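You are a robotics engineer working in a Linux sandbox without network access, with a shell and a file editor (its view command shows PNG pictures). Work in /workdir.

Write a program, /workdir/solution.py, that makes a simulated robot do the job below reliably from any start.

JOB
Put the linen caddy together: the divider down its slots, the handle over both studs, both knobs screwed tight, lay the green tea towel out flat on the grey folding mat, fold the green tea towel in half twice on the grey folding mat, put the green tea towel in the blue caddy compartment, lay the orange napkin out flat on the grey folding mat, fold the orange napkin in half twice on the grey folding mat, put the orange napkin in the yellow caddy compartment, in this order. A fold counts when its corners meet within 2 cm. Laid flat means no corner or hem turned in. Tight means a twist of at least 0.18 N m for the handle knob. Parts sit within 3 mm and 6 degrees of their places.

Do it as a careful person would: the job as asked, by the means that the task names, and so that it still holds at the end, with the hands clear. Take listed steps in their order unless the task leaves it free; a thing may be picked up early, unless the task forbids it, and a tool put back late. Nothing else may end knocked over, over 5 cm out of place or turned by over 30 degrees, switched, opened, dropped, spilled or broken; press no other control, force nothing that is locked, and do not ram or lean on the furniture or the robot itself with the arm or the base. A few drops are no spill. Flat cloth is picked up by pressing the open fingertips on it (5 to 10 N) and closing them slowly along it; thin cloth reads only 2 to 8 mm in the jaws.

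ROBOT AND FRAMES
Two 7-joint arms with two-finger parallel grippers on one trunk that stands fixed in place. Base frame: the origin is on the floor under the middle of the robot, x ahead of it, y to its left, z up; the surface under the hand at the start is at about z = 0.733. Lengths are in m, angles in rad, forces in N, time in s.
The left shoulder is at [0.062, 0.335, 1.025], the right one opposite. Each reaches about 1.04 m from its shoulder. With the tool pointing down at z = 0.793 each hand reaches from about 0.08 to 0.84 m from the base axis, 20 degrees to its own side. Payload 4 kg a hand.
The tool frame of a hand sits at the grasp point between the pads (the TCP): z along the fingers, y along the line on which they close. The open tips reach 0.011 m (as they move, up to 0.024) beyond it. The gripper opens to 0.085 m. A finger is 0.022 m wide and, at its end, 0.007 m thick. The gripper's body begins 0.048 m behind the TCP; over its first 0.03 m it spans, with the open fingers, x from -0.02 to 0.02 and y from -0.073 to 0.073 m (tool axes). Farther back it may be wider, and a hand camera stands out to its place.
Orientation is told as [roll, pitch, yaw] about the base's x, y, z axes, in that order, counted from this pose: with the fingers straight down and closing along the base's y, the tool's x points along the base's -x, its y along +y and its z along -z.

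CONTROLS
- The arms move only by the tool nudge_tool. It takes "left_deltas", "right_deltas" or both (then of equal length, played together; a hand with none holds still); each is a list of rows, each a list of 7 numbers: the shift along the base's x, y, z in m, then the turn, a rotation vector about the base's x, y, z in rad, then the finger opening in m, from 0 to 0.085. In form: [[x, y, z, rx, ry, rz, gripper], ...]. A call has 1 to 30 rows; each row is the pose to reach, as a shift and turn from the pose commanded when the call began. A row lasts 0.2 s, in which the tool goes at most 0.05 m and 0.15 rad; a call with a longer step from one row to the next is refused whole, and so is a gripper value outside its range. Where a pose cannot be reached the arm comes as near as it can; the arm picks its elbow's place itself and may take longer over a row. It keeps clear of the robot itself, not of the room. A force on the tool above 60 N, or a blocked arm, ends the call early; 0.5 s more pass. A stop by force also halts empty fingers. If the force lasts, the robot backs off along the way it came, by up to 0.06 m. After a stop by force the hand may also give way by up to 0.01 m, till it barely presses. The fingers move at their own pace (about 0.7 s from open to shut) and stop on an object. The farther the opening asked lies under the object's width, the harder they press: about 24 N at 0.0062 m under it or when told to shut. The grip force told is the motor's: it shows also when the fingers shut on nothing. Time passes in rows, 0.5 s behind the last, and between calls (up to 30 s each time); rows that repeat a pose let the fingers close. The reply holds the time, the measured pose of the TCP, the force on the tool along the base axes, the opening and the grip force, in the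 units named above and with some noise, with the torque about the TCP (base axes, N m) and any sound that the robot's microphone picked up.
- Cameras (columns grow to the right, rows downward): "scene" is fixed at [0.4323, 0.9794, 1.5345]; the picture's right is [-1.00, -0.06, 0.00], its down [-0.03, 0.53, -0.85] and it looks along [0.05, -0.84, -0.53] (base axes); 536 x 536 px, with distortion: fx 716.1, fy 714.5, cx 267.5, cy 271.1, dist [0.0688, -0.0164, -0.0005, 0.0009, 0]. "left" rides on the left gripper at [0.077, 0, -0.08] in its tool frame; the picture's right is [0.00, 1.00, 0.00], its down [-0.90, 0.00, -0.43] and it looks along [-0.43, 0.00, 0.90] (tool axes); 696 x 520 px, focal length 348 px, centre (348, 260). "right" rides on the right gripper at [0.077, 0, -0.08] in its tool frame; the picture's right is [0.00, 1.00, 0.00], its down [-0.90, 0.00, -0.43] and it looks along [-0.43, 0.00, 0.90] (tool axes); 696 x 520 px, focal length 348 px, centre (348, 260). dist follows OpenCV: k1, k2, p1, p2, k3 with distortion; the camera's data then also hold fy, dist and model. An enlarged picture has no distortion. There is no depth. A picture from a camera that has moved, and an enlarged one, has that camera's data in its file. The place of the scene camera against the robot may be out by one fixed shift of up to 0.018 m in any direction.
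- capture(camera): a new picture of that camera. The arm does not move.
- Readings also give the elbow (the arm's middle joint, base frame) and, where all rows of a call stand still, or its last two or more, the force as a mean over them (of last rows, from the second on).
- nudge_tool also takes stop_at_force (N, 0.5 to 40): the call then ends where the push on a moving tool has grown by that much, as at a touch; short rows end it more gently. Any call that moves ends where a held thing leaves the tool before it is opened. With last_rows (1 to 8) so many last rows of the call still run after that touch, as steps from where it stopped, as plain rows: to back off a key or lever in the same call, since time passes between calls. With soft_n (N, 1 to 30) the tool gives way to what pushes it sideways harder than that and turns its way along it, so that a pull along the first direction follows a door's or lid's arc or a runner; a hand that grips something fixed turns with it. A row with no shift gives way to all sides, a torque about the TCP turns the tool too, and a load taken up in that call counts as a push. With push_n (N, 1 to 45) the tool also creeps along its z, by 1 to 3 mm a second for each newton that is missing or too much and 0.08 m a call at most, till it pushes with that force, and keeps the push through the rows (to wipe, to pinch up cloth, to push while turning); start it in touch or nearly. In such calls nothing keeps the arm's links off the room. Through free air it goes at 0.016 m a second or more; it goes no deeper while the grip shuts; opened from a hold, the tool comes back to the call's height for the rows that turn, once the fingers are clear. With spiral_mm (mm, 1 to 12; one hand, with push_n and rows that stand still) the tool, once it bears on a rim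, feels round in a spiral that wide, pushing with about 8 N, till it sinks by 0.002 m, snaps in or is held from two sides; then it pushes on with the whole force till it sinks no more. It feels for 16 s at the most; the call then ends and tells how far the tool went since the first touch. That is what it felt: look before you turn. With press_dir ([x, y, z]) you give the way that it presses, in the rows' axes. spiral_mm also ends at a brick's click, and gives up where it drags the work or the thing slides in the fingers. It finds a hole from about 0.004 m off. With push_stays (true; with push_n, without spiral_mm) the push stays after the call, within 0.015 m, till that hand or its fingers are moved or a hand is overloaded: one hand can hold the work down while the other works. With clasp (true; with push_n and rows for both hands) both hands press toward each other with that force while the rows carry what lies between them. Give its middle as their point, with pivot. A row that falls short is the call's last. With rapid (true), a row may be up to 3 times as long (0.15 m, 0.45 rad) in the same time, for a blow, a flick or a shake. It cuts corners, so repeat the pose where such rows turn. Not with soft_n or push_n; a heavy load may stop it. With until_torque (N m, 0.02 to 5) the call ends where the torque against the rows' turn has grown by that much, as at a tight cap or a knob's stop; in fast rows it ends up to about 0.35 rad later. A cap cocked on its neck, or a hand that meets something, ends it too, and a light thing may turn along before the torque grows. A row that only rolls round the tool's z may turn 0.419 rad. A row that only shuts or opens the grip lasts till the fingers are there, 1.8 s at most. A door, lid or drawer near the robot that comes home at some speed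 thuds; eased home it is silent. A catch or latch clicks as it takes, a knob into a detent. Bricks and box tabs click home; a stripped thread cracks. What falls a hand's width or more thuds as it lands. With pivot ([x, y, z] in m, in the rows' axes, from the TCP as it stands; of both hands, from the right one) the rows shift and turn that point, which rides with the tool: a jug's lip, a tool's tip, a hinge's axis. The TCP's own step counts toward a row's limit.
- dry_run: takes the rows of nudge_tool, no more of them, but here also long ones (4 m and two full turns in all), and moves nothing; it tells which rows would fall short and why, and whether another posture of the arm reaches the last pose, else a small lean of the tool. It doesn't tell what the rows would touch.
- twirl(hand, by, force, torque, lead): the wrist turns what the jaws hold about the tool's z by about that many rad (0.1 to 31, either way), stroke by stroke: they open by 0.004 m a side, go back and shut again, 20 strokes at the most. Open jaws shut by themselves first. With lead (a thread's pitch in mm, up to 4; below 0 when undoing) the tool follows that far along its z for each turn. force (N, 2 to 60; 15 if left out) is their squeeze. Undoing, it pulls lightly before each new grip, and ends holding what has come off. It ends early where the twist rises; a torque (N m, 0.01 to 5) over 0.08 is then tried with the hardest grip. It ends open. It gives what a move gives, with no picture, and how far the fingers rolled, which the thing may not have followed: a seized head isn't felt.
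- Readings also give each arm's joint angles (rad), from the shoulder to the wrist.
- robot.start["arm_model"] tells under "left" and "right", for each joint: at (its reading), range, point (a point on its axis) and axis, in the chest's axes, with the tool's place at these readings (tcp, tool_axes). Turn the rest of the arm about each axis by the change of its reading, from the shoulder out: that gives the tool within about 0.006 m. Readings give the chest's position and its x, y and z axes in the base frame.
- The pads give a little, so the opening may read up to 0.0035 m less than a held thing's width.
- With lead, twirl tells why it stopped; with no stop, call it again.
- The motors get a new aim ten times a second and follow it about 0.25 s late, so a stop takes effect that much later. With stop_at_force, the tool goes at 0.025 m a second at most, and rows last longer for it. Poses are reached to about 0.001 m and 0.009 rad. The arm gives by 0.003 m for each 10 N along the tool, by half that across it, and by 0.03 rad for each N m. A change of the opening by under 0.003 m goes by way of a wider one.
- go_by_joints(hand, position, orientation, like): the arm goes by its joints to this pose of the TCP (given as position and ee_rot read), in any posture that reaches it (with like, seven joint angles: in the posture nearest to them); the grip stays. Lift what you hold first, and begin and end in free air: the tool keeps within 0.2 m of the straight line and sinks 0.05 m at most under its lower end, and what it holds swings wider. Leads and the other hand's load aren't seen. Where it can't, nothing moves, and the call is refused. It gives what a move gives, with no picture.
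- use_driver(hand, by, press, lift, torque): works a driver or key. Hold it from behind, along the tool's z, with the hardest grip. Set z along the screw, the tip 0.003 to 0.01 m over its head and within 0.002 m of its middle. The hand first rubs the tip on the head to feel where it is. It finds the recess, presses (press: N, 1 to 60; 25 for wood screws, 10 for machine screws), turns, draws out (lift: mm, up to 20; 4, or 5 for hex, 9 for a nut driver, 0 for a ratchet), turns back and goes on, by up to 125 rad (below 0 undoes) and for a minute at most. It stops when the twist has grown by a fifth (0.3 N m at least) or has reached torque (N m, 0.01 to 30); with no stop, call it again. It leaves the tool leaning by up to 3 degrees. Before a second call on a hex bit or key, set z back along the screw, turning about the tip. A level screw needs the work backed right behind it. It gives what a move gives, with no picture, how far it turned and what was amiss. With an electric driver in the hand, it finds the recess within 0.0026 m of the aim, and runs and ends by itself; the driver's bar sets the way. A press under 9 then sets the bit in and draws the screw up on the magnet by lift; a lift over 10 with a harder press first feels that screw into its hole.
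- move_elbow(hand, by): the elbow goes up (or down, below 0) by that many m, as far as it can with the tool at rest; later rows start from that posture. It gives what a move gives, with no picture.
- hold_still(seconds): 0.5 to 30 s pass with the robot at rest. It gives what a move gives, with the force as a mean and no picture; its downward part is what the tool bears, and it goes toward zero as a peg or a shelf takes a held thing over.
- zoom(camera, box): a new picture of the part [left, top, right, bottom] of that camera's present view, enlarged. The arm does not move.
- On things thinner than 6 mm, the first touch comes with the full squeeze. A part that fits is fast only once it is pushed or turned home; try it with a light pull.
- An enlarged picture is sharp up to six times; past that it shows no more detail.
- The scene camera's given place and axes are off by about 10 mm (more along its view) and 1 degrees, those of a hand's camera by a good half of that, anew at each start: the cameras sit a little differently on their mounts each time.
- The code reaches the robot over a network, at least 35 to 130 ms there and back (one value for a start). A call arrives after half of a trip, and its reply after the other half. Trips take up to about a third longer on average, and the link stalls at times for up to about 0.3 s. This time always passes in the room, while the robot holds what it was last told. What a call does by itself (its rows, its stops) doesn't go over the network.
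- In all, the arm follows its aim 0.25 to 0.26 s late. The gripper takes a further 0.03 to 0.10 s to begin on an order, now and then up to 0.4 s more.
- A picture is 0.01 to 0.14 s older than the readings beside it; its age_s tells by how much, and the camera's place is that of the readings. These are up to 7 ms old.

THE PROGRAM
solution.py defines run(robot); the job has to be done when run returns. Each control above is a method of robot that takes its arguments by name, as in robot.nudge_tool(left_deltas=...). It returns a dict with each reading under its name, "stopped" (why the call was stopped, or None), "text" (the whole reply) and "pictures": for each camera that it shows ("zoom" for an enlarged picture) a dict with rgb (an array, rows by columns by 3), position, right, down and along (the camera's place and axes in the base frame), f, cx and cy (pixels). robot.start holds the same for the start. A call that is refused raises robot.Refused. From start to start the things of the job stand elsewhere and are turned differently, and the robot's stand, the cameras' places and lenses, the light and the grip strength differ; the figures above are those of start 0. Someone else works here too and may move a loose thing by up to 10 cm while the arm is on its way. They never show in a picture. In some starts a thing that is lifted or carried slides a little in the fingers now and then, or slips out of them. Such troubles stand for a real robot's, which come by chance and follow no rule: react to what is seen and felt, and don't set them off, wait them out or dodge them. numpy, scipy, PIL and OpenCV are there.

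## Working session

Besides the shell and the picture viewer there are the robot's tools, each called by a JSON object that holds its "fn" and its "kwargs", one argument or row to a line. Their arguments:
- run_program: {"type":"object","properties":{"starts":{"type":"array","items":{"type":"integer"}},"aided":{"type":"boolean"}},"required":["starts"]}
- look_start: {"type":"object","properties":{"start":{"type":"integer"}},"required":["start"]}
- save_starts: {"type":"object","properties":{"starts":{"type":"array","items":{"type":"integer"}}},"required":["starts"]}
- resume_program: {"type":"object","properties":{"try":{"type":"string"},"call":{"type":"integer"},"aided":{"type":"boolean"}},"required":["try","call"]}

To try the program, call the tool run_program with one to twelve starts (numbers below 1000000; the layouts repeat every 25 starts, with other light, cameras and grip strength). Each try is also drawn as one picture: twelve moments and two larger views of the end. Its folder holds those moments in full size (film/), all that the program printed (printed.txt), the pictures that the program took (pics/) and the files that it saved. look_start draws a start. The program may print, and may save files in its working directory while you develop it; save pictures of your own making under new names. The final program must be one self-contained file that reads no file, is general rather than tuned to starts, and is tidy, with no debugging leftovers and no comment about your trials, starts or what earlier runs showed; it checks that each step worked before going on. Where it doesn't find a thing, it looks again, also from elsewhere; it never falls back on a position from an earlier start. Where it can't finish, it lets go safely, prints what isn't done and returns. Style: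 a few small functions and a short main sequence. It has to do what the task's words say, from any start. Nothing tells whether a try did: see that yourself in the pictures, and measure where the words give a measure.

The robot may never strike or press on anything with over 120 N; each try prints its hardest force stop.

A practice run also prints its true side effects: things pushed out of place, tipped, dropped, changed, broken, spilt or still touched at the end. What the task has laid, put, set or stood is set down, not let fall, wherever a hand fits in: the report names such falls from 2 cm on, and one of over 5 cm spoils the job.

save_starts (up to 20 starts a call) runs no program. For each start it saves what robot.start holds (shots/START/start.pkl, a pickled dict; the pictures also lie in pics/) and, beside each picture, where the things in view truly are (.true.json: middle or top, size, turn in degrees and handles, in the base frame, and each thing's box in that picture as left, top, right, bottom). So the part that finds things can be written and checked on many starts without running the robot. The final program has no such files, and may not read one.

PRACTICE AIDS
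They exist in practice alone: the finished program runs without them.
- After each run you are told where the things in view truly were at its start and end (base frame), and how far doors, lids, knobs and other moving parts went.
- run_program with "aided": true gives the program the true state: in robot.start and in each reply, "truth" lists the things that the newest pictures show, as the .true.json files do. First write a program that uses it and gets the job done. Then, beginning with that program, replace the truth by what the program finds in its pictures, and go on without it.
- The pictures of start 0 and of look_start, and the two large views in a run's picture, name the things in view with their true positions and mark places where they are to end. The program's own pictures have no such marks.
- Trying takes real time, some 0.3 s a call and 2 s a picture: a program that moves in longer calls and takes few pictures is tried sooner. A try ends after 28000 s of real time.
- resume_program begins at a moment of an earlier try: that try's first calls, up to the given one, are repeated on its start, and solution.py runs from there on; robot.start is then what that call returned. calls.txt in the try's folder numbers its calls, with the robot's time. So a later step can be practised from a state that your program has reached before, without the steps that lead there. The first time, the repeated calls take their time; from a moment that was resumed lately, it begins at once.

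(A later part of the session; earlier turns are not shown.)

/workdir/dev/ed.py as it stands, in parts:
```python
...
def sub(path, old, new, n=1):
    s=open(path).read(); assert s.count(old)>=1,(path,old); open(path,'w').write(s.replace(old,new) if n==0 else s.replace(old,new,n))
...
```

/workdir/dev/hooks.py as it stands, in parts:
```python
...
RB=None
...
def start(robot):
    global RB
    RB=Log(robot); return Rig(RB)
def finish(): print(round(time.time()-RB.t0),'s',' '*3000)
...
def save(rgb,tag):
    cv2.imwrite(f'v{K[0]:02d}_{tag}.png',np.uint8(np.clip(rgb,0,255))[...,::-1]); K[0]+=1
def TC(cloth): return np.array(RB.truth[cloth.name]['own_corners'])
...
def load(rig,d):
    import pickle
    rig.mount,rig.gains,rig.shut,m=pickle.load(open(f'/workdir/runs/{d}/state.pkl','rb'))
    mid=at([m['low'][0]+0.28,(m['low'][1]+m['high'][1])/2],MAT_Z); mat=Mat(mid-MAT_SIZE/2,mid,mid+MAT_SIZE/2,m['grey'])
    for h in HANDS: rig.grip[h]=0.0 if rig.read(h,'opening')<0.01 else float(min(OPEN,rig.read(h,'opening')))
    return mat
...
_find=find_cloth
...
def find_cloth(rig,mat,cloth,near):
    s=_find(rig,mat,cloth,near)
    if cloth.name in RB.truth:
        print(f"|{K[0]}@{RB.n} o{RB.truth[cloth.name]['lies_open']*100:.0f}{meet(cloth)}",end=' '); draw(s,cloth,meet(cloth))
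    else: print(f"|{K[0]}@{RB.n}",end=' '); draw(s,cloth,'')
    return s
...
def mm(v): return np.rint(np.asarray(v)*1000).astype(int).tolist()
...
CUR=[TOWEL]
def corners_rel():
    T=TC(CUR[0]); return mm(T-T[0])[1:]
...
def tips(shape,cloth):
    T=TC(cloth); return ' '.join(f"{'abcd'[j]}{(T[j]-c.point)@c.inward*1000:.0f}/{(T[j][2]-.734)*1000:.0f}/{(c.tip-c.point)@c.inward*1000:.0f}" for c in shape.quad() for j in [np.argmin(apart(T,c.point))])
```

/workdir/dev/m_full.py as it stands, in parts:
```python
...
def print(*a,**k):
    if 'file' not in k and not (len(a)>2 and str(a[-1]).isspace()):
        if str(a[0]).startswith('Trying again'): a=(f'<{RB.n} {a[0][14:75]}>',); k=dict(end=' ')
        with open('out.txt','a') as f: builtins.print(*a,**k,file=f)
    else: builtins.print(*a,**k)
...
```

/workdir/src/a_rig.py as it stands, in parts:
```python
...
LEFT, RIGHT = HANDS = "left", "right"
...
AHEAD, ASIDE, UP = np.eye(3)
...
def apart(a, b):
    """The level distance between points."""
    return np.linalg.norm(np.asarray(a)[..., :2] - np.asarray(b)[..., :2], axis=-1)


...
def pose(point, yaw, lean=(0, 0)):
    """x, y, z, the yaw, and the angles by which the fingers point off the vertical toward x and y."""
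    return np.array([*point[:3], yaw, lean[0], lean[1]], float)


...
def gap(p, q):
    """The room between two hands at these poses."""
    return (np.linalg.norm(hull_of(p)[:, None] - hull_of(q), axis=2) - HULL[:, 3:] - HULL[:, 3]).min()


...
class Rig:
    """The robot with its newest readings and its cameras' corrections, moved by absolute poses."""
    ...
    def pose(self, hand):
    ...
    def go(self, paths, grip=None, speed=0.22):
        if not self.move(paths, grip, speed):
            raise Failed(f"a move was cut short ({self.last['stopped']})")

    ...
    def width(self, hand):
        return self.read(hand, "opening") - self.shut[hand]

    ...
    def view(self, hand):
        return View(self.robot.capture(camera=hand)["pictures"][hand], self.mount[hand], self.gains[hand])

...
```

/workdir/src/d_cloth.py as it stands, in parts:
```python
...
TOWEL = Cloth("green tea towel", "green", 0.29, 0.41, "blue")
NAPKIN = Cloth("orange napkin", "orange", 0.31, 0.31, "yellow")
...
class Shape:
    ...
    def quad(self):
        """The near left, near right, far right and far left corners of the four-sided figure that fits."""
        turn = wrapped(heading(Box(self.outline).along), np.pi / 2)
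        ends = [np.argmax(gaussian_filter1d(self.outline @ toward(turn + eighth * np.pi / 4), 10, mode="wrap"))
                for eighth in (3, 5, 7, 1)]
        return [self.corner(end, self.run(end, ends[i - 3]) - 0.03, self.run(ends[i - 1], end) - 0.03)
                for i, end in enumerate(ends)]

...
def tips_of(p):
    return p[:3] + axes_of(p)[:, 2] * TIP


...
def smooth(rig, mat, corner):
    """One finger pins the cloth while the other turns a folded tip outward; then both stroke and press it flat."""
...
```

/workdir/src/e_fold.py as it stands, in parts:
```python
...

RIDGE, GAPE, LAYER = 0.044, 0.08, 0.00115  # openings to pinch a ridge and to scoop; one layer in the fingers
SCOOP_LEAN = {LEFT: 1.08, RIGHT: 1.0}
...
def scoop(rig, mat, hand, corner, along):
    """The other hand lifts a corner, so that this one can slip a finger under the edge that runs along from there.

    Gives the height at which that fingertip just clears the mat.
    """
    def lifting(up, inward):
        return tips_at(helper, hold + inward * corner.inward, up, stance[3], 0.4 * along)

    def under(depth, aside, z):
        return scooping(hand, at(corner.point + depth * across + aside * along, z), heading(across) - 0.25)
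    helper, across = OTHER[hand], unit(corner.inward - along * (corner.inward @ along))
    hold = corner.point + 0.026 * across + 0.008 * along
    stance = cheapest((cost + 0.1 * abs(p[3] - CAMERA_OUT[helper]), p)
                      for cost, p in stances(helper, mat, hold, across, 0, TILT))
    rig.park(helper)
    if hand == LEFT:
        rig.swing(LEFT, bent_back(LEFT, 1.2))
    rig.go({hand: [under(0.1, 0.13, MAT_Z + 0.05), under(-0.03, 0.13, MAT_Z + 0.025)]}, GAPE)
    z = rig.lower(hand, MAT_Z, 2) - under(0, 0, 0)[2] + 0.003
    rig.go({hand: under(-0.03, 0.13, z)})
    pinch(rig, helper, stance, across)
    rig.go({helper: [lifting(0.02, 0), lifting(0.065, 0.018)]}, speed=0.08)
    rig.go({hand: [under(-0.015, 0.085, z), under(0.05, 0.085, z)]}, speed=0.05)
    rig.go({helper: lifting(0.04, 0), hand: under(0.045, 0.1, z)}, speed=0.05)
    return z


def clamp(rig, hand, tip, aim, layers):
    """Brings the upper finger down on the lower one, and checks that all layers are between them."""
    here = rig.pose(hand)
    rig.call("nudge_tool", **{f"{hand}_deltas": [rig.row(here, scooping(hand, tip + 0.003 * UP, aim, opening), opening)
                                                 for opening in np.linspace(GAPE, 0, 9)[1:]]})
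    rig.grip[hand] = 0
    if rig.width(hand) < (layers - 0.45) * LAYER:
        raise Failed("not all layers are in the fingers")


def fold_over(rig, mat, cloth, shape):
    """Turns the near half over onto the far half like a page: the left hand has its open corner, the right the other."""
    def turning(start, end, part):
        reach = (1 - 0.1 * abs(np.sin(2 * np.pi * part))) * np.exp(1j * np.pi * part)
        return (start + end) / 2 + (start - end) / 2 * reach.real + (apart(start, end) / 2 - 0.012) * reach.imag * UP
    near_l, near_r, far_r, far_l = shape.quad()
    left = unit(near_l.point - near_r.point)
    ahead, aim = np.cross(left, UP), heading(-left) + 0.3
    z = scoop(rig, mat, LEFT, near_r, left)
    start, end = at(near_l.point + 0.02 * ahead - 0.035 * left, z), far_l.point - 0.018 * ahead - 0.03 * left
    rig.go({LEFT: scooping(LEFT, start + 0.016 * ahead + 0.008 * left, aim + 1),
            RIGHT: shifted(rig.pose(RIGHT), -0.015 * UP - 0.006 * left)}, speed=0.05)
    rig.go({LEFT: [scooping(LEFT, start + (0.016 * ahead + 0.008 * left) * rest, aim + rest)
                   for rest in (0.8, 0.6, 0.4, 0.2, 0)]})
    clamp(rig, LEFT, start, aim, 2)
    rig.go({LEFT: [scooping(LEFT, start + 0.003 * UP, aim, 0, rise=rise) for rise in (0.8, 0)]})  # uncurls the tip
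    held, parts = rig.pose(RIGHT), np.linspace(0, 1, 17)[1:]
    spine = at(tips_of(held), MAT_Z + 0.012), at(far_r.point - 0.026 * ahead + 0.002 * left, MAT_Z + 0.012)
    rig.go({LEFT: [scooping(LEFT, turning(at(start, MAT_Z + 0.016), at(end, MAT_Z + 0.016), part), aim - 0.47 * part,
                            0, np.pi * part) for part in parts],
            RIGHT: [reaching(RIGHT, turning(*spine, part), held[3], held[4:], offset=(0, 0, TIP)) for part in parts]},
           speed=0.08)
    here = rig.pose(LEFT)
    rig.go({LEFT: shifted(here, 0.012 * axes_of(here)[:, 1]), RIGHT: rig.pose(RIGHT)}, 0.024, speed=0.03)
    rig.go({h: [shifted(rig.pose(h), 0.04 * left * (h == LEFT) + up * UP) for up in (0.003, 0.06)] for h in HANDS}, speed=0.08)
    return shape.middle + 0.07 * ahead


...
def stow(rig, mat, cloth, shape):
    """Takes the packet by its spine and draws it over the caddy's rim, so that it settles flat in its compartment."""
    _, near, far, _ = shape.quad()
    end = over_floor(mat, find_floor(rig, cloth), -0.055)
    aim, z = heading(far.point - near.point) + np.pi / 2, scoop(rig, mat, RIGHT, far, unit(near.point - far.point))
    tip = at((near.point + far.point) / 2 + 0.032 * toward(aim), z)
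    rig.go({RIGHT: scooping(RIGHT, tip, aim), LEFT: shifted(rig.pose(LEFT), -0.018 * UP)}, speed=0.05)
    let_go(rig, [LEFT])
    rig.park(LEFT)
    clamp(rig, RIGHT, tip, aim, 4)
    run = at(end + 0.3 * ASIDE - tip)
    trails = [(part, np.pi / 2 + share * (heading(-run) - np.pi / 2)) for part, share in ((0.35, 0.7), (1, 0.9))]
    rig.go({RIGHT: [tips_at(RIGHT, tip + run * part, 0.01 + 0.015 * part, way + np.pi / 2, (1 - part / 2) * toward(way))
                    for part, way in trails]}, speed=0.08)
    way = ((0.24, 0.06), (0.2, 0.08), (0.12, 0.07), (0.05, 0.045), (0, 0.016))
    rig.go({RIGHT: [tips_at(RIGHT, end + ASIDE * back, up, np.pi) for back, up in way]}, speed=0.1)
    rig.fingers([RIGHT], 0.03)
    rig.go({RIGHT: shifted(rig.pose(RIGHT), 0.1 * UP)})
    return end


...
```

```bash
cd /workdir; cat dev/hooks.py dev/m_full.py dev/build.sh dev/out.sh dev/ed.py dev/m_h.py
```

```text
import sys, time, traceback, functools; sys.path.insert(0,'/workdir/dev')
from util import Log
RB=None
def note(*a): RB.note(*a)
def start(robot):
    global RB
    RB=Log(robot); return Rig(RB)
def finish(): print(round(time.time()-RB.t0),'s',' '*3000)
K=[0]
def save(rgb,tag):
    cv2.imwrite(f'v{K[0]:02d}_{tag}.png',np.uint8(np.clip(rgb,0,255))[...,::-1]); K[0]+=1
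def TC(cloth): return np.array(RB.truth[cloth.name]['own_corners'])
import pickle
def draw(shape,cloth,tag,marks=()):
    pl=shape.plan; im=np.ascontiguousarray(np.uint8(pl.rgb.clip(0,255)))
    P=lambda p:tuple(int(c) for c in pl.cells(np.asarray(p))[::-1])
    for c in (shape.corners() if shape.stray()>0.025 else shape.quad()): cv2.line(im,P(c.tip-c.inward*0.005),P(c.tip-c.inward*0.025),(0,0,255),1)
    for c in marks: cv2.line(im,P(c.tip-c.inward*0.005),P(c.tip-c.inward*0.025),(255,255,0),3)
    if cloth.name in RB.truth:
        for c in TC(cloth): cv2.circle(im,P(c),4,(255,0,255),2)
        tag+=f"_o{RB.truth[cloth.name]['lies_open']:.2f}"
    tag+=f"_a{shape.area/cloth.width/cloth.length:.2f}"
    r,c=pl.cells(shape.middle); h=170; r=int(np.clip(r,h,len(im)-h)); c=int(np.clip(c,h,len(im)-h))
    pickle.dump(dict(outline=shape.outline,rgb=np.uint8(pl.rgb.clip(0,255)),corner=pl.corner,step=pl.step,truth=RB.truth.get(cloth.name),cloth=tuple(cloth)),open(f's{K[0]:02d}.pkl','wb'))
    save(im[r-h:r+h,c-h:c+h],tag)
_gather=gather
WID={}
def gather(rig,slides,*a,**k):
    try: return _gather(rig,slides,*a,**k)
    finally:
        for hand in slides: WID[hand]=round(float(rig.width(hand))*1000,1); print(f'{hand[0]}{rig.width(hand)*1000:.1f}',end=' ')
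_taut=pull_taut
def pull_taut(*a):
    r=_taut(*a); print(f't{r*100:.0f}',end=' '); return r
def quick(rig):
    mat=get_ready(rig); pickle.dump((rig.mount,rig.gains,rig.shut,mat._asdict()),open('state.pkl','wb'))
    return tidy(rig,mat)
def tidy(rig,mat,seat=True):
    del PROBES[9:]
    for part,n,dy in ((DIVIDER,'caddy divider',0),(HANDLE,'caddy handle',0),(KNOB,'handle knob0',-0.117),(KNOB,'handle knob1',0.117)):
        for k in range(4):
            if k or part is DIVIDER: rig.look(RIGHT,mat.middle-0.1*ASIDE,0.55,np.pi)
            if n not in RB.truth: break
            t=RB.truth[n]; p=np.array(t['centre']); yaw=4.71 if part is KNOB else wrist_yaw(RIGHT,p,np.radians(t['yaw']),4.71)
            if p[1]<mat.low[1] or p[2]<0.7: break
            try:
                g=reaching(RIGHT,at(p,part.take_z if p[2]>0.75 or not k else 0.758),yaw); rig.travel({RIGHT:shifted(g,0.04*UP)},OPEN if t['tilt'] else part.width+0.024)
                if apart(RB.truth[n]['centre'],p)>0.002: continue
                rig.go({RIGHT:g}); rig.settle(RIGHT,g); rig.fingers([RIGHT],0)
                if rig.width(RIGHT)<0.005: raise Failed('empty')
                c=RB.truth['linen caddy']; a=np.radians(c['yaw']+90); place=np.array(c['centre'])+toward(a)*0.02+toward(a+np.pi/2)*dy
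                if seat and k<2 and not t['tilt']: seat_part(rig,part,rig.pose(RIGHT),place,1.5*np.pi+a)
                else: rig.travel({RIGHT:reaching(RIGHT,np.array([mat.low[0]-0.07,-0.65,0.85]),4.71)}); rig.fingers([RIGHT],OPEN)
                break
            except Failed as e: print(n,str(e)[-40:])
    note('assembled')
    return mat
def load(rig,d):
    import pickle
    rig.mount,rig.gains,rig.shut,m=pickle.load(open(f'/workdir/runs/{d}/state.pkl','rb'))
    mid=at([m['low'][0]+0.28,(m['low'][1]+m['high'][1])/2],MAT_Z); mat=Mat(mid-MAT_SIZE/2,mid,mid+MAT_SIZE/2,m['grey'])
    for h in HANDS: rig.grip[h]=0.0 if rig.read(h,'opening')<0.01 else float(min(OPEN,rig.read(h,'opening')))
    return mat
def snap(rig,point,size=0.05,cam='scene',tag=''):
    p=RB._r.start['pictures'].get('scene') if cam=='scene' and 'scene' in RB._r.start.get('pictures',{}) else None
    if p is None:
        if cam!='scene' or not hasattr(snap,'p'): p=RB.capture(camera=cam)['pictures'][cam]
        if cam=='scene': p=snap.p=getattr(snap,'p',p)
    l=np.array([p[k] for k in('right','down','along')])@(np.array(point)-p['position']); u=np.array([p['cx'],p['cy']])+p['f']*l[:2]/l[2]; r=np.clip(p['f']*size/l[2],12,255)
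    H,W=p['rgb'].shape[:2]; u=np.clip(u,r,[W-r,H-r])
    save(RB.zoom(camera=cam,box=[int(u[0]-r),int(u[1]-r),int(u[0]+r),int(u[1]+r)])['pictures']['zoom']['rgb'],f'{RB.n}{tag}')
_find=find_cloth
def meet(cloth):
    T=TC(cloth); D=np.linalg.norm(T[:,None]-T,axis=2); o=RB.truth[cloth.name]['lies_open']
    if D.max()<0.1: return f'_m{D.max()*1000:.0f}'
    m=np.sort(D,axis=1)[:,1]
    return f'_m{m[T[:,1].argmax()]*1000:.0f},{m[T[:,1].argmin()]*1000:.0f}' if m.max()<0.06 else ''
def find_cloth(rig,mat,cloth,near):
    s=_find(rig,mat,cloth,near)
    if cloth.name in RB.truth:
        print(f"|{K[0]}@{RB.n} o{RB.truth[cloth.name]['lies_open']*100:.0f}{meet(cloth)}",end=' '); draw(s,cloth,meet(cloth))
    else: print(f"|{K[0]}@{RB.n}",end=' '); draw(s,cloth,'')
    return s
def auto(rig,run='042'):
    """loads the calibration of the try that this run resumes"""
    import glob,re
    p=list(RB.start['right_position']); t=RB.start['t']; best=None
    for f in glob.glob(f'/workdir/runs/{run}_start*/log.txt'):
        for l in open(f):
            m=re.match(r'\d+ t=([\d.]+).* R p(\[.*?\])',l)
            if m:
                e=abs(float(m.group(1))-t)*0.001+np.abs(np.array(eval(m.group(2)))-p).sum()
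                if best is None or e<best[0]: best=(e,f.split('/')[-2])
    print(best[1]); return load(rig,best[1])
def tipsnap(rig,hand,tag='',size=0.04):
    p=rig.pose(hand); snap(rig,p[:3]+axes_of(p)[:,2]*TIP,size,hand,hand[0]+tag)
def ordered(cloth):
    T=TC(cloth); return [int(np.argmax(T@v)) for v in ([-1,1,0],[-1,-1,0],[1,-1,0],[1,1,0])]
def mm(v): return np.rint(np.asarray(v)*1000).astype(int).tolist()
def held(rig,cloth,h):
    p=rig.pose(h); A=axes_of(p); tip=p[:3]+A[:,2]*TIP; T=TC(cloth); return mm((T[np.argmin(np.linalg.norm(T-tip,axis=1))]-tip)@A)
_call=Rig.call; CAD=[None]
def _c(self,name,**a):
    r=_call(self,name,**a)
    for k in r:
        if 'out of reach' in k: (lambda m: m and float(m[-1])>0.018 and print(f'[OOR {RB.n}{k[0]} {"arm" if "meet" in str(r[k]) else ""}{m[-1][3:]}]',end=' '))(__import__('re').findall(r'short by ([\d.]+) m',str(r[k])))
    c=RB.truth.get('linen caddy')
    if c:
        c=np.r_[c['centre'][:2],np.radians(c['yaw'])*0.2]
        if CAD[0] is not None and np.abs(c-CAD[0]).max()>0.006: print(f'[CADDY {RB.n} {mm(c-CAD[0])} {[f.name for f in traceback.extract_stack() if f.name not in ('go','move','lower','settle','_c','travel')][-1]}]',end=' '); CAD[0]=c
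        if CAD[0] is None: CAD[0]=c
    return r
Rig.call=_c
CUR=[TOWEL]
def corners_rel():
    T=TC(CUR[0]); return mm(T-T[0])[1:]
def peek_pics(rig,tag):
    h={'l':LEFT,'r':RIGHT}.get(tag[-1])
    if h: tipsnap(rig,h,tag,0.1)
    snap(rig,at(tips_of(rig.pose(h or RIGHT)),0.76)+0.05*ASIDE*(h is None),0.11 if h else 0.17,tag=tag)
    print(tag,round(rig.width(h or RIGHT)*1000,1),corners_rel())
def tips(shape,cloth):
    T=TC(cloth); return ' '.join(f"{'abcd'[j]}{(T[j]-c.point)@c.inward*1000:.0f}/{(T[j][2]-.734)*1000:.0f}/{(c.tip-c.point)@c.inward*1000:.0f}" for c in shape.quad() for j in [np.argmin(apart(T,c.point))])
import json, random, builtins
LIMIT=2500; MORE=1750; REAL=True
class Stop(Exception): pass
def print(*a,**k):
    if 'file' not in k and not (len(a)>2 and str(a[-1]).isspace()):
        if str(a[0]).startswith('Trying again'): a=(f'<{RB.n} {a[0][14:75]}>',); k=dict(end=' ')
        with open('out.txt','a') as f: builtins.print(*a,**k,file=f)
    else: builtins.print(*a,**k)
def rec(**k):
    with open('rec.jsonl','a') as f: f.write(json.dumps(dict(k,n=RB.n,pic=K[0]-1,t=RB.t,**globals().get('VAR',{})))+'\n')
def closeup(rig,cloth,point,tag,h=0.3,half=0.14):
    v=rig.look(RIGHT,point,h,np.pi/2,0.2); pl=Plan(v,point,half,half/280)
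    pickle.dump(dict(pic=v.picture,mount=rig.mount[RIGHT],gains=rig.gains[RIGHT],point=point,truth=RB.truth[cloth.name],cloth=tuple(cloth)),open(f'c{K[0]:02d}.pkl','wb'))
    save(pl.rgb,tag+meet(cloth))
ORD=[None]
def rel(cloth): T=TC(cloth)[ORD[0]]; return mm(T[[3,2,1]]-T[0]) if np.ptp(T,axis=0).max()<0.12 else mm([T[3]-T[0],T[2]-T[1]])
_ready,_asm,_flat,_checked,_clamp,_fc,_smooth,_draw=get_ready,assemble,lay_flat,checked,clamp,find_cloth,smooth,draw_out
def find_cloth(*a):
    if time.time()-RB.t0>LIMIT: raise Stop
    return _fc(*a)
def smooth(*a): print('S',end=''); return _smooth(*a)
def draw_out(*a): print('D',end=''); return _draw(*a)
def clamp(rig,hand,*a):
    try: _clamp(rig,hand,*a)
    finally: WID['c']=round(float(rig.width(hand))*1000,1); print(f'c{WID["c"]}',end=' ')
def lay_flat(rig,mat,cloth):
    if 'CHOICES' in globals(): VAR.update({k:random.choice(v) for k,v in CHOICES.items()})
    k0=K[0]; print('\n'+cloth.colour,end=' '); shape=_flat(rig,mat,cloth); o=ORD[0]=ordered(cloth); print('FLAT',end=' ')
    rec(what='flat',cloth=cloth.colour,looks=K[0]-k0,o=RB.truth[cloth.name]['lies_open'],top=mm(RB.truth[cloth.name]['top_z']-MAT_Z),rel=mm(TC(cloth)[o]-[c.point for c in shape.quad()]),sides=mm(shape.sides()))
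    return shape
def checked(rig,mat,cloth,shape,step,size):
    print(step.__name__[-4:].upper(),end=' '); WID.clear(); n0=RB.n; new=None; ok=False
    try: new=_checked(rig,mat,cloth,shape,step,size); ok=True
    finally:
        if ok and step is stow: closeup(rig,cloth,at(tips_of(rig.pose(RIGHT)),0.742)+0.05*ASIDE,'IN'); print('IN',meet(cloth),end=' ')
        if ok and step is fold_over: closeup(rig,cloth,at(new.quad()[3].point,0.74),'F',0.16,0.06)
        rec(what=step.__name__,ok=ok,n0=n0,cloth=cloth.colour,rel=rel(cloth),m=meet(cloth),w=dict(WID),top=mm(RB.truth[cloth.name]['top_z']-MAT_Z),**(dict(sides=mm(new.sides()),stray=mm(new.stray())) if new else {}))
    return new
def run(robot):
    rig=start(robot)
    try:
        if REAL:
            mat=get_ready(rig); pickle.dump((rig.mount,rig.gains,rig.shut,mat._asdict()),open('state.pkl','wb'))
            try: assemble(rig,mat); print('ASM',RB.n,RB.t)
            except Failed as e:
                print('ASMFAIL',e); v=rig.look(RIGHT,mat.middle-0.2*ASIDE,0.5,np.pi/2); save(v.rgb,'asm'); tidy(rig,mat)
        else: mat=quick(rig)
        for cloth in (TOWEL,NAPKIN): retry(4,put_away,rig,mat,cloth)
        print('DONE',RB.t)
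        for cloth in (NAPKIN,TOWEL,NAPKIN):
            if time.time()-RB.t0<MORE: retry(3,take_out,rig,mat,cloth,find_floor(rig,cloth)); retry(4,put_away,rig,mat,cloth)
        stand_clear(rig)
    except Stop: print('TIME')
    except Exception: print(traceback.format_exc(chain=False)[-500:])
    finish()
#!/bin/bash
# build.sh [devmain.py] : concatenates src into solution.py (with the dev main if given)
cd /workdir
cat src/[a-y]_*.py > solution.py
[ -f src/z_main.py ] && cat src/z_main.py >> solution.py
[ -n "$1" ] && cat dev/hooks.py $1 >> solution.py
python -m py_compile solution.py
#!/bin/bash
# out.sh RUN [starts...]
r=$1; shift
for d in $( [ $# -gt 0 ] && for s in "$@"; do echo runs/${r}_start$s; done || ls -d runs/${r}_start* | sort -V); do echo "== ${d##*start}"; 
sed -E 's/a move was cut short \(stopped in row [0-9]+ \((.)[a-z]+ hand\): (the )?/\1 /g; s/held thi[a-z ;]*/LOST/g; s/the pinch took no cloth\./MISS/g; s/ [lr][0-9]\.[0-9]//g; s/ t[0-9]+//g; s/, /,/g; s/@[0-9]+ o/:/g; s/ \|/|/g; s/Dr-?[0-9.]+/D/g; s/'"'"'//g; s/the robot refused a move/REFUSED/g; s/the (green tea towel|orange napkin) //g; s/(retry|put_away|checked|move|go),?//g' $d/out.txt; echo; grep -v '^ *$' $d/printed.txt | grep -v '^[0-9]* s' | cut -c1-200; done
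import re
A,B,C,D,F,Z=[f'/workdir/src/{x}.py' for x in ('a_rig','b_see','c_caddy','d_cloth','e_fold','z_main')]
H='/workdir/dev/hooks.py'; M='/workdir/dev/m_full.py'
def sub(path, old, new, n=1):
    s=open(path).read(); assert s.count(old)>=1,(path,old); open(path,'w').write(s.replace(old,new) if n==0 else s.replace(old,new,n))
def redef(path,name,text):
    s=open(path).read(); m=re.search(rf'^def {name}\(.*?(?=^\S|\Z)'.replace('.*?','[^\n]*\n.*?'),s,re.S|re.M); assert m,name
    open(path,'w').write((s[:m.start()]+(text.strip('\n')+'\n\n\n' if text else '')+s[m.end():]).rstrip('\n')+'\n')
def spread(rig,mat,corner,o0=0.018,force=4):
    short=(corner.tip-corner.point)@corner.inward; mid=corner.point+corner.inward*(2*short+0.003)
    hand,stance=cheapest((cost+0.2*(h==LEFT),(h,p)) for h in HANDS for cost,p in stances(h,mat,mid-0.02*corner.inward,corner.inward))
    rig.park(OTHER[hand]); touch_down(rig,hand,shifted(stance,0.02*corner.inward),o0); tipsnap(rig,hand,'a',0.07)
    for a,b in ((o0,0.05),(0.05,0.085)):
        rig.call('nudge_tool',push_n=force,**{f'{hand}_deltas':[np.r_[-corner.inward*(o-a)/2-UP*0.012*((o/OPEN)**3-(a/OPEN)**3),0,0,0,o].tolist() for o in np.r_[a,np.linspace(a,b,7)]]}); rig.grip[hand]=b
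        tipsnap(rig,hand,'b',0.07)
    rig.go({hand:shifted(rig.pose(hand),0.04*UP)}); tipsnap(rig,hand,'c',0.1)
def tips(shape,cloth):
    T=TC(cloth); return ' '.join(f"{(t-c.point)@c.inward*1000:.0f}/{(t[2]-.734)*1000:.0f}/{(c.tip-c.point)@c.inward*1000:.0f}" for c in shape.quad() for t in [T[np.argmin(apart(T,c.point))]])
_go=Rig.go
def go2(self,paths,*a,**k):
    if len(paths)==2 and len(paths[LEFT])==16:
        self.view(RIGHT); T=TC(CUR[0]); print('arc0',mm(T-tips_of(self.pose(LEFT))))
        for i in range(0,16,4):
            _go(self,{h:p[i:i+4] for h,p in paths.items()},*a,**k); snap(self,T.mean(0)+[0,-0.1,0.04],0.2); print('arc',mm((TC(CUR[0])-T)[T[:,0].argmax()]),mm((TC(CUR[0])-tips_of(self.pose(LEFT)))[T[:,0].argmin()]))
    else: _go(self,paths,*a,**k)
Rig.go=go2
def run(robot):
    rig=start(robot); print(time.strftime('%X'))
    try:
        mat=load(rig,'098_start111' if 780<robot.start['t']<900 else '042_start11'); rig.view(RIGHT)
        cloth=CUR[0]=TOWEL if RB.truth[TOWEL.name]['centre'][1]>mat.low[1] and RB.truth[TOWEL.name]['lies_open']>0.45 else NAPKIN
        shape=_find(rig,mat,cloth,np.array(RB.truth[cloth.name]['centre']))
        if cloth is TOWEL and shape.area>0.1:
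            for k in range(2):
                print(tips(shape,cloth)); spread(rig,mat,max(shape.quad(),key=lambda c:apart(c.tip,c.point))); shape=find_cloth(rig,mat,cloth,shape.middle)
            print(tips(shape,cloth)); return finish()
        if shape.area>0.08:
            for step in (fold_hanging,turn_sideways): shape=find_cloth(rig,mat,cloth,step(rig,mat,cloth,shape))
        shape=find_cloth(rig,mat,cloth,fold_over(rig,mat,cloth,shape)); print(corners_rel())
    except Exception: print(traceback.format_exc(chain=False)[-500:])
    finish()
```

```bash
cd /workdir; cat src/b_see.py
```

```text
# ---------------------------------------------------------------- seeing

# Hue from and to (a full circle is 180), and the least saturation.
COLOURS = {"red": (-8, 7, 95), "orange": (7, 15, 140), "yellow": (19, 29, 130), "green": (36, 58, 70),
           "mint": (59, 85, 38), "blue": (97, 115, 65)}


def disc(radius):
    return cv2.getStructuringElement(cv2.MORPH_ELLIPSE, (2 * radius + 1,) * 2)


def shrunk(mask, radius):
    return cv2.erode(mask.astype(np.uint8), disc(radius)) > 0


def opened(mask, radius):
    return cv2.morphologyEx(mask.astype(np.uint8), cv2.MORPH_OPEN, disc(radius)) > 0


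def closed(mask, radius):
    return cv2.morphologyEx(mask.astype(np.uint8), cv2.MORPH_CLOSE, disc(radius)) > 0


def coloured(rgb, colour):
    low, high, saturation = COLOURS[colour]
    hsv = cv2.cvtColor(rgb, cv2.COLOR_RGB2HSV)
    return ((hsv[..., 0] / 2 - low) % 180 <= high - low) & (hsv[..., 1] * 255 > saturation) & (hsv[..., 2] > 18)


class View:
    """A hand camera's picture, with its colour cast and its place on the mount put right."""

    def __init__(self, picture, mount, gains):
        self.picture = picture
        self.rgb = cv2.GaussianBlur((picture["rgb"] * gains).astype(np.float32), (0, 0), 0.8)
        self.f, self.centre = picture["f"], np.array([picture["cx"], picture["cy"]]) - 0.5
        self.remount(mount)

    def remount(self, mount):
        axes = np.array([self.picture[k] for k in ("right", "down", "along")])
        self.eye = self.picture["position"] + mount[:3] @ axes
        self.axes = Rotation.from_rotvec(mount[3:]).as_matrix() @ axes
        return self

    def pixels(self, points):
        local = (points - self.eye) @ self.axes.T
        return self.centre + self.f * local[..., :2] / np.maximum(local[..., 2:], 1e-3)

    def rays(self, pixels):
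        return np.insert((pixels - self.centre) / self.f, 2, 1, axis=-1) @ self.axes

    def unhidden(self):
        """Where the picture is not taken up by the hand's own fingers."""
        dark = self.rgb.max(axis=2) < 0.45 * np.median(self.rgb.max(axis=2)[:300])
        dark[:300] = False
        labels = cv2.connectedComponents(closed(dark, 4).astype(np.uint8))[1]
        fingers = np.isin(labels, labels[-1][dark[-1]])
        return cv2.dilate(fingers.astype(np.uint8), disc(5)) == 0


class Plan:
    """A view redrawn from above for the level of its middle: rows run along x, columns along y."""

    def __init__(self, view, middle, half, step=0.001):
        self.step, self.corner = step, middle - [half, half, 0]
        cells = np.moveaxis(np.indices((int(2 * half / step) + 1,) * 2), 0, -1)
        pixels = view.pixels(self.points(cells)).astype(np.float32)
        self.rgb = cv2.remap(view.rgb, pixels, None, cv2.INTER_LINEAR)
        self.seen = cv2.remap(view.unhidden().astype(np.float32), pixels, None, cv2.INTER_LINEAR) > 0.99

    def points(self, cells):
        return self.corner + np.insert(np.asarray(cells) * self.step, 2, 0, axis=-1)

    def cells(self, points):
        cells = np.rint((points - self.corner)[..., :2] / self.step).astype(int)
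        return tuple(np.moveaxis(np.clip(cells, 0, len(self.seen) - 1), -1, 0))

    def outlines(self, mask):
        """The outlines of a mask's patches, the largest first."""
        found = cv2.findContours(mask.astype(np.uint8), cv2.RETR_EXTERNAL, cv2.CHAIN_APPROX_NONE)[0]
        return [self.points(c[:, 0, ::-1]) for c in sorted(found, key=cv2.contourArea, reverse=True) if len(c) > 20]


class Box:
    """The smallest rectangle round level points: its middle, length, width and the way along its length."""

    def __init__(self, points):
        (x, y), size, degrees = cv2.minAreaRect(np.float32(points[:, :2] * 1000))
        self.middle = np.array([x / 1000, y / 1000, points[0, 2]])
        self.width, self.length = np.sort(size) / 1000
        self.along = toward(np.radians(degrees + 90 * (size[1] > size[0])))


def spot(view, near, radius, within, by_colour=False):
    """The middle of the round spot near a point that stands out most from an even surround, or None."""
    step = radius / 10
    plan = Plan(view, near, within + 2 * radius, step)
    shade = np.log(plan.rgb + 15)
    shade -= 0.9 * by_colour * shade.mean(axis=2, keepdims=True)
    reach = np.hypot(*np.indices((41, 41)) - 20)
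    core, ring = (np.float32(k / k.sum()) for k in (reach <= 10, (reach > 14) & (reach <= 19)))
    inside, around = cv2.filter2D(shade, -1, core), cv2.filter2D(shade, -1, ring)
    uneven = np.sqrt(np.abs(cv2.filter2D(shade ** 2, -1, ring) - around ** 2).sum(axis=2))
    score = (np.linalg.norm(inside - around, axis=2) - 2 * uneven)[20:-20, 20:-20]
    row, column = np.unravel_index(score.argmax(), score.shape)
    window = np.s_[row:row + 41, column:column + 41]
    if score.max() < 0.05 or not plan.seen[window].all():
        return None
    contrast = (shade[window] - around[row + 20, column + 20]) @ (inside - around)[row + 20, column + 20]
    outlines = plan.outlines((contrast > 0.55 * np.median(contrast[core > 0])) & (reach < 16))
    return Box(outlines[0]).middle + [row * step, column * step, 0] if outlines else None


def fit_mount(views, sightings, marks):
    """The shift and turn of a camera on its mount that make its sightings (view, mark, pixel) of marks agree."""
    def misses(guess):
        places = np.c_[guess[6:].reshape(-1, 2), marks[:, 2]]
        seen = [views[v].remount(guess[:6]).pixels(places[m]) - pixel for v, m, pixel in sightings]
        return np.r_[np.ravel(seen), guess[:3] / 0.02, guess[3:6] / 0.04]
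    fit = least_squares(misses, np.r_[np.zeros(6), marks[:, :2].ravel()], loss="soft_l1", f_scale=0.5, x_scale=0.001)
    return fit.x[:6], np.percentile(np.abs(fit.fun), 80)
```

```bash
cd /workdir; python - <<'E'
import sys; sys.path.insert(0,'dev')
from ed import *
sub(F,"""        reach = (1 - 0.1 * abs(np.sin(2 * np.pi * part))) * np.exp(1j * np.pi * part)
        return (start + end) / 2 + (start - end) / 2 * reach.real + (apart(start, end) / 2 - 0.012) * reach.imag * UP""",
"""        reach = (1 - (0.24 if part < 0.5 else -0.1) * np.sin(2 * np.pi * part)) * np.exp(1j * np.pi * part)
        return (start + end) / 2 + (start - end) / 2 * reach.real + (apart(start, end) / 2 - 0.024) * reach.imag * UP""")
sub(F,"rig.go({hand: [under(-0.015, 0.085, z), under(0.05, 0.085, z)]}, speed=0.05)","rig.go({hand: [under(-0.015, 0.07, z), under(0.04, 0.07, z), under(0.05, 0.085, z)]}, speed=0.05)")
sub(F,"if rig.width(hand) < (layers - 0.45) * LAYER:","if rig.width(hand) < least:")
sub(F,"def clamp(rig, hand, tip, aim, layers):","def clamp(rig, hand, tip, aim, least):")
sub(F,"clamp(rig, LEFT, start, aim, 2)","clamp(rig, LEFT, start, aim, TWO_LAYERS)")
sub(F,"clamp(rig, RIGHT, tip, aim, 4)","clamp(rig, RIGHT, tip, aim, FOUR_LAYERS)")
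sub(F,"RIDGE, GAPE, LAYER = 0.044, 0.08, 0.00115  # openings to pinch a ridge and to scoop; one layer in the fingers","RIDGE, GAPE = 0.044, 0.08  # the openings to pinch a ridge and to scoop\nTWO_LAYERS, FOUR_LAYERS = 0.0016, 0.0026  # the least that they read in the fingers")
E
cat > dev/m_h.py <<'E'
_go=Rig.go
def go2(self,paths,*a,**k):
    if len(paths)==2 and len(paths[LEFT])==16:
        self.view(RIGHT); T=TC(CUR[0]); print('arc0',mm(T-tips_of(self.pose(LEFT))))
        for i in range(0,16,4):
            _go(self,{h:p[i:i+4] for h,p in paths.items()},*a,**k); save(self.view(RIGHT).rgb,'arc'); print('arc',mm((TC(CUR[0])-T)[T[:,0].argmax()]),mm((TC(CUR[0])-tips_of(self.pose(LEFT)))[T[:,0].argmin()]))
    else: _go(self,paths,*a,**k)
    g=gap(self.pose(LEFT),self.pose(RIGHT))
    if g<0.01: print('gap',mm(g))
Rig.go=go2
def run(robot):
    rig=start(robot); print(time.strftime('%X'))
    try:
        mat=load(rig,'098_start111' if 780<robot.start['t']<900 else '042_start11'); rig.view(RIGHT)
        cloth=CUR[0]=TOWEL if RB.truth[TOWEL.name]['centre'][1]>mat.low[1] and RB.truth[TOWEL.name]['lies_open']>0.45 else NAPKIN
        shape=_find(rig,mat,cloth,np.array(RB.truth[cloth.name]['centre']))
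        if cloth is TOWEL and shape.area>0.1:
            smooth(rig,mat,max(shape.quad(),key=lambda c:apart(c.tip,c.point))); shape=find_cloth(rig,mat,cloth,shape.middle)
            print(tips(shape,cloth))
        if shape.area>0.08:
            for step in (fold_hanging,turn_sideways): shape=find_cloth(rig,mat,cloth,step(rig,mat,cloth,shape))
        shape=find_cloth(rig,mat,cloth,fold_over(rig,mat,cloth,shape)); print(corners_rel())
    except Exception: print(traceback.format_exc(chain=False)[-500:])
    finish()
E
dev/build.sh dev/m_h.py; cat dev/util.py
```

```text
import time, numpy as np
np.set_printoptions(precision=4, suppress=True, linewidth=200)
class Log:
    """wraps robot; logs each call compactly"""
    def __init__(self, robot, level=1):
        self._r=robot; self.start=robot.start; self.Refused=robot.Refused; self.n=0; self.level=level
        self.truth={}; self._upd(robot.start); self.f=open('log.txt','w'); self.t0=time.time(); self.t=0
    def _upd(self,r):
        k=0
        for t in r.get('truth') or []:
            n=t['name']
            if n=='handle knob': n+=str(k); k+=1
            self.truth[n]=t
    def __getattr__(self,name):
        fn=getattr(self._r,name)
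        def f(**a):
            t=time.time()
            try: r=fn(**a)
            except self.Refused as e:
                self.n+=1; print(self.n,name,'REFUSED',e,file=self.f,flush=True); raise
            self.n+=1; self._upd(r); self.t=r.get('t',self.t)
            hs=[h for h in('left','right') if h+'_deltas' in a or a.get('hand')==h]
            o={k:(len(v) if 'deltas' in k else (np.round(v,3).tolist() if not isinstance(v,(str,bool)) else v)) for k,v in a.items()}
            s=f"{self.n} t={self.t} ({time.time()-t:.1f}s) {name} {o}"
            for h in hs:
                if h+'_position' in r: s+=f" | {h[0].upper()} p{r[h+'_position']} r{r[h+'_ee_rot']} F{r[h+'_contact_force']} M{r[h+'_moment']} o{r[h+'_opening']} g{r[h+'_grasp_force']} q7={r[h+'_joint angles'][6]}"
            std=('stopped','text','t','truth','pictures','taken','chest position','chest axes')
            ex={k:v for k,v in r.items() if k not in std and not any(k==h+'_'+w for h in('left','right') for w in('position','ee_rot','contact_force','moment','opening','grasp_force','joint angles','elbow')) and 'joints allow' not in k}
            if r['stopped']: s+=f" STOP:{r['stopped']}"
            if ex and name!='zoom': s+=f" {ex}"
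            print(s.replace(', ',','),file=self.f,flush=True)
            return r
        return f
    def note(self,*a):
        print(f'[{self.n} t={self.t}]',*a); print('#',*a,file=self.f,flush=True)
```

{"fn": "resume_program", "kwargs": {
  "try": "098_start111",
  "call": 243,
  "aided": true
}}

```text
start 111: the program ran to its end; ended at 876 s after 23 calls; force stops 0; side effects: green towel is still touched; picture: runs/102_start111/film.png
truly, at the start (base frame, m): caddy divider middle [0.327, -0.205, 0.761], turned 87.0 degrees; caddy handle middle [0.584, -0.222, 0.741], turned 6.0 degrees; handle knob middle [0.362, -0.456, 0.744], turned 138.0 degrees; handle knob middle [0.505, -0.376, 0.744], turned 36.0 degrees; green tea towel middle [0.294, 0.027, 0.747], its own corners [[0.287, 0.116, 0.731], [0.251, 0.057, 0.733], [0.389, -0.057, 0.734], [0.313, 0.005, 0.781]], 26% lying open; grey folding mat top [0.5, -0.285, 0.733], turned -90.0 degrees; blue caddy compartment top [0.378, -0.645, 0.736], turned -90.0 degrees; orange napkin middle [0.58, 0.085, 0.746], its own corners [[0.623, 0.095, 0.732], [0.668, 0.046, 0.734], [0.582, -0.029, 0.731], [0.518, 0.2, 0.732]], 31% lying open; yellow caddy compartment top [0.621, -0.645, 0.736], turned -90.0 degrees; linen caddy middle [0.49, -0.645, 0.805], turned -90.0 degrees; fountain tower middle [0.44, 0.278, 0.797], turned -90.0 degrees; fountain auger middle [0.535, 0.297, 0.819], turned -90.0 degrees
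truly, at the end (base frame, m): caddy divider middle [0.519, -0.649, 0.764], turned 88.0 degrees; caddy handle middle [0.519, -0.648, 0.858], turned 89.0 degrees; handle knob middle [0.523, -0.531, 0.877], turned 174.0 degrees; handle knob middle [0.516, -0.765, 0.877], turned 87.0 degrees; green tea towel middle [0.468, -0.314, 0.737], its own corners [[0.326, -0.121, 0.734], [0.537, -0.107, 0.747], [0.632, -0.493, 0.744], [0.415, -0.483, 0.736]], 87% lying open; grey folding mat top [0.5, -0.285, 0.733], turned -90.0 degrees; blue caddy compartment top [0.388, -0.644, 0.736], turned -92.0 degrees; orange napkin middle [0.58, 0.085, 0.746], its own corners [[0.623, 0.095, 0.732], [0.668, 0.046, 0.734], [0.582, -0.029, 0.731], [0.518, 0.2, 0.732]], 31% lying open; yellow caddy compartment top [0.631, -0.651, 0.736], turned -92.0 degrees; linen caddy middle [0.499, -0.648, 0.805], turned -92.0 degrees; fountain tower middle [0.44, 0.278, 0.797], turned -90.0 degrees; small tier middle [0.325, 0.293, 0.743], turned -90.0 degrees
```

```bash
cd /workdir; cut -c1-300 runs/102_start111/printed.txt | grep -v '^ *$'; cut -c1-260 runs/102_start111/log.txt | tail -8; ls runs/102_start111
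```

```text
23:12:12
|0@14 o96 a-3/0/5 d73/1/31 c-2/9/1 b23/14/14
l2.5 r7.6 hifted(poses[hand], 0.06 * UP) for hand in HANDS}, speed=0.1)
    ~~~~~~^^^^^^^^^^^^^^^^^^^^^^^^^^^^^^^^^^^^^^^^^^^^^^^^^^^^^^^^^^^^^^^^^^^^^^
  File "solution.py", line 1326, in go2
    else: _go(self,paths,*a,**k)
          ~~~^^^^^^^^^^^^^^^^^^^
  File "solution.py", line 182, in go
    raise Failed(f"a move was cut short ({self.last['stopped']})")
<run_path>.Failed: a move was cut short (stopped in row 3 (right hand): the held thing left the tool; the commanded pose is now the measured one)
46 s                                                                                                                                                                                                                                                                                                        
16 t=856.9 (1.8s) nudge_tool {'left_deltas': 20} | L p[0.4427,-0.1337,0.8163] r[-0.002,-0.002,-1.429] F[0.0,0.9,-0.2] M[0.0,0.02,0.03] o0.0443 g0.1 q7=-2.335
17 t=858.0 (0.5s) nudge_tool {'left_deltas': 3} | L p[0.4415,-0.136,0.7735] r[0.0,-0.002,-1.431] F[-0.1,-0.4,0.5] M[0.03,0.01,0.0] o0.0443 g0.0 q7=-2.321
18 t=859.6 (1.2s) nudge_tool {'left_deltas': 1,'stop_at_force': 3} | L p[0.4413,-0.1357,0.7566] r[0.0,-0.002,-1.44] F[0.1,0.2,1.2] M[-0.03,-0.01,-0.02] o0.0443 g0.2 q7=-2.307 STOP:stopped in row 1 (left hand): the force on the tool changed by as much as was as
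19 t=863.9 (4.7s) nudge_tool {'right_deltas': 18} | R p[0.4878,-0.4641,0.8087] r[-0.003,-0.452,-1.429] F[0.3,0.4,-0.1] M[0.03,0.02,0.0] o0.0441 g0.0 q7=0.756
20 t=865.1 (1.3s) nudge_tool {'right_deltas': 3} | R p[0.4905,-0.4914,0.771] r[0.0,-0.445,-1.434] F[-0.5,0.3,0.2] M[0.01,-0.03,0.0] o0.0441 g0.0 q7=0.7
21 t=866.5 (1.7s) nudge_tool {'right_deltas': 1,'stop_at_force': 3} | R p[0.4912,-0.4909,0.7586] r[0.002,-0.445,-1.433] F[0.9,-1.4,0.9] M[-0.01,-0.01,0.0] o0.0441 g0.2 q7=0.661 STOP:stopped in row 1 (right hand): the force on the tool changed by as much as was
22 t=874.7 (12.1s) nudge_tool {'push_n': 8,'left_deltas': 9,'right_deltas': 9} | L p[0.4421,-0.1375,0.7586] r[0.0,-0.005,-1.442] F[-1.6,1.4,8.6] M[0.05,0.04,0.03] o0.0026 g31.7 q7=-2.307 | R p[0.4923,-0.4923,0.7606] r[0.007,-0.452,-1.44] F[-0.4,-0.9,8.2] M[-0.
23 t=875.8 (2.1s) nudge_tool {'left_deltas': 3,'right_deltas': 3} | L p[0.4413,-0.1354,0.7893] r[0.0,-0.007,-1.433] F[-0.2,-0.1,2.3] M[0.05,0.03,0.0] o0.0026 g31.6 q7=-2.321 | R p[0.4917,-0.4908,0.7908] r[0.005,-0.448,-1.435] F[0.7,1.0,1.5] M[-0.05,0.02,-0.04]
calls.txt
film
film.png
log.txt
pics
printed.txt
s00.pkl
solution.py
v00__o0.96_a0.95.png
```

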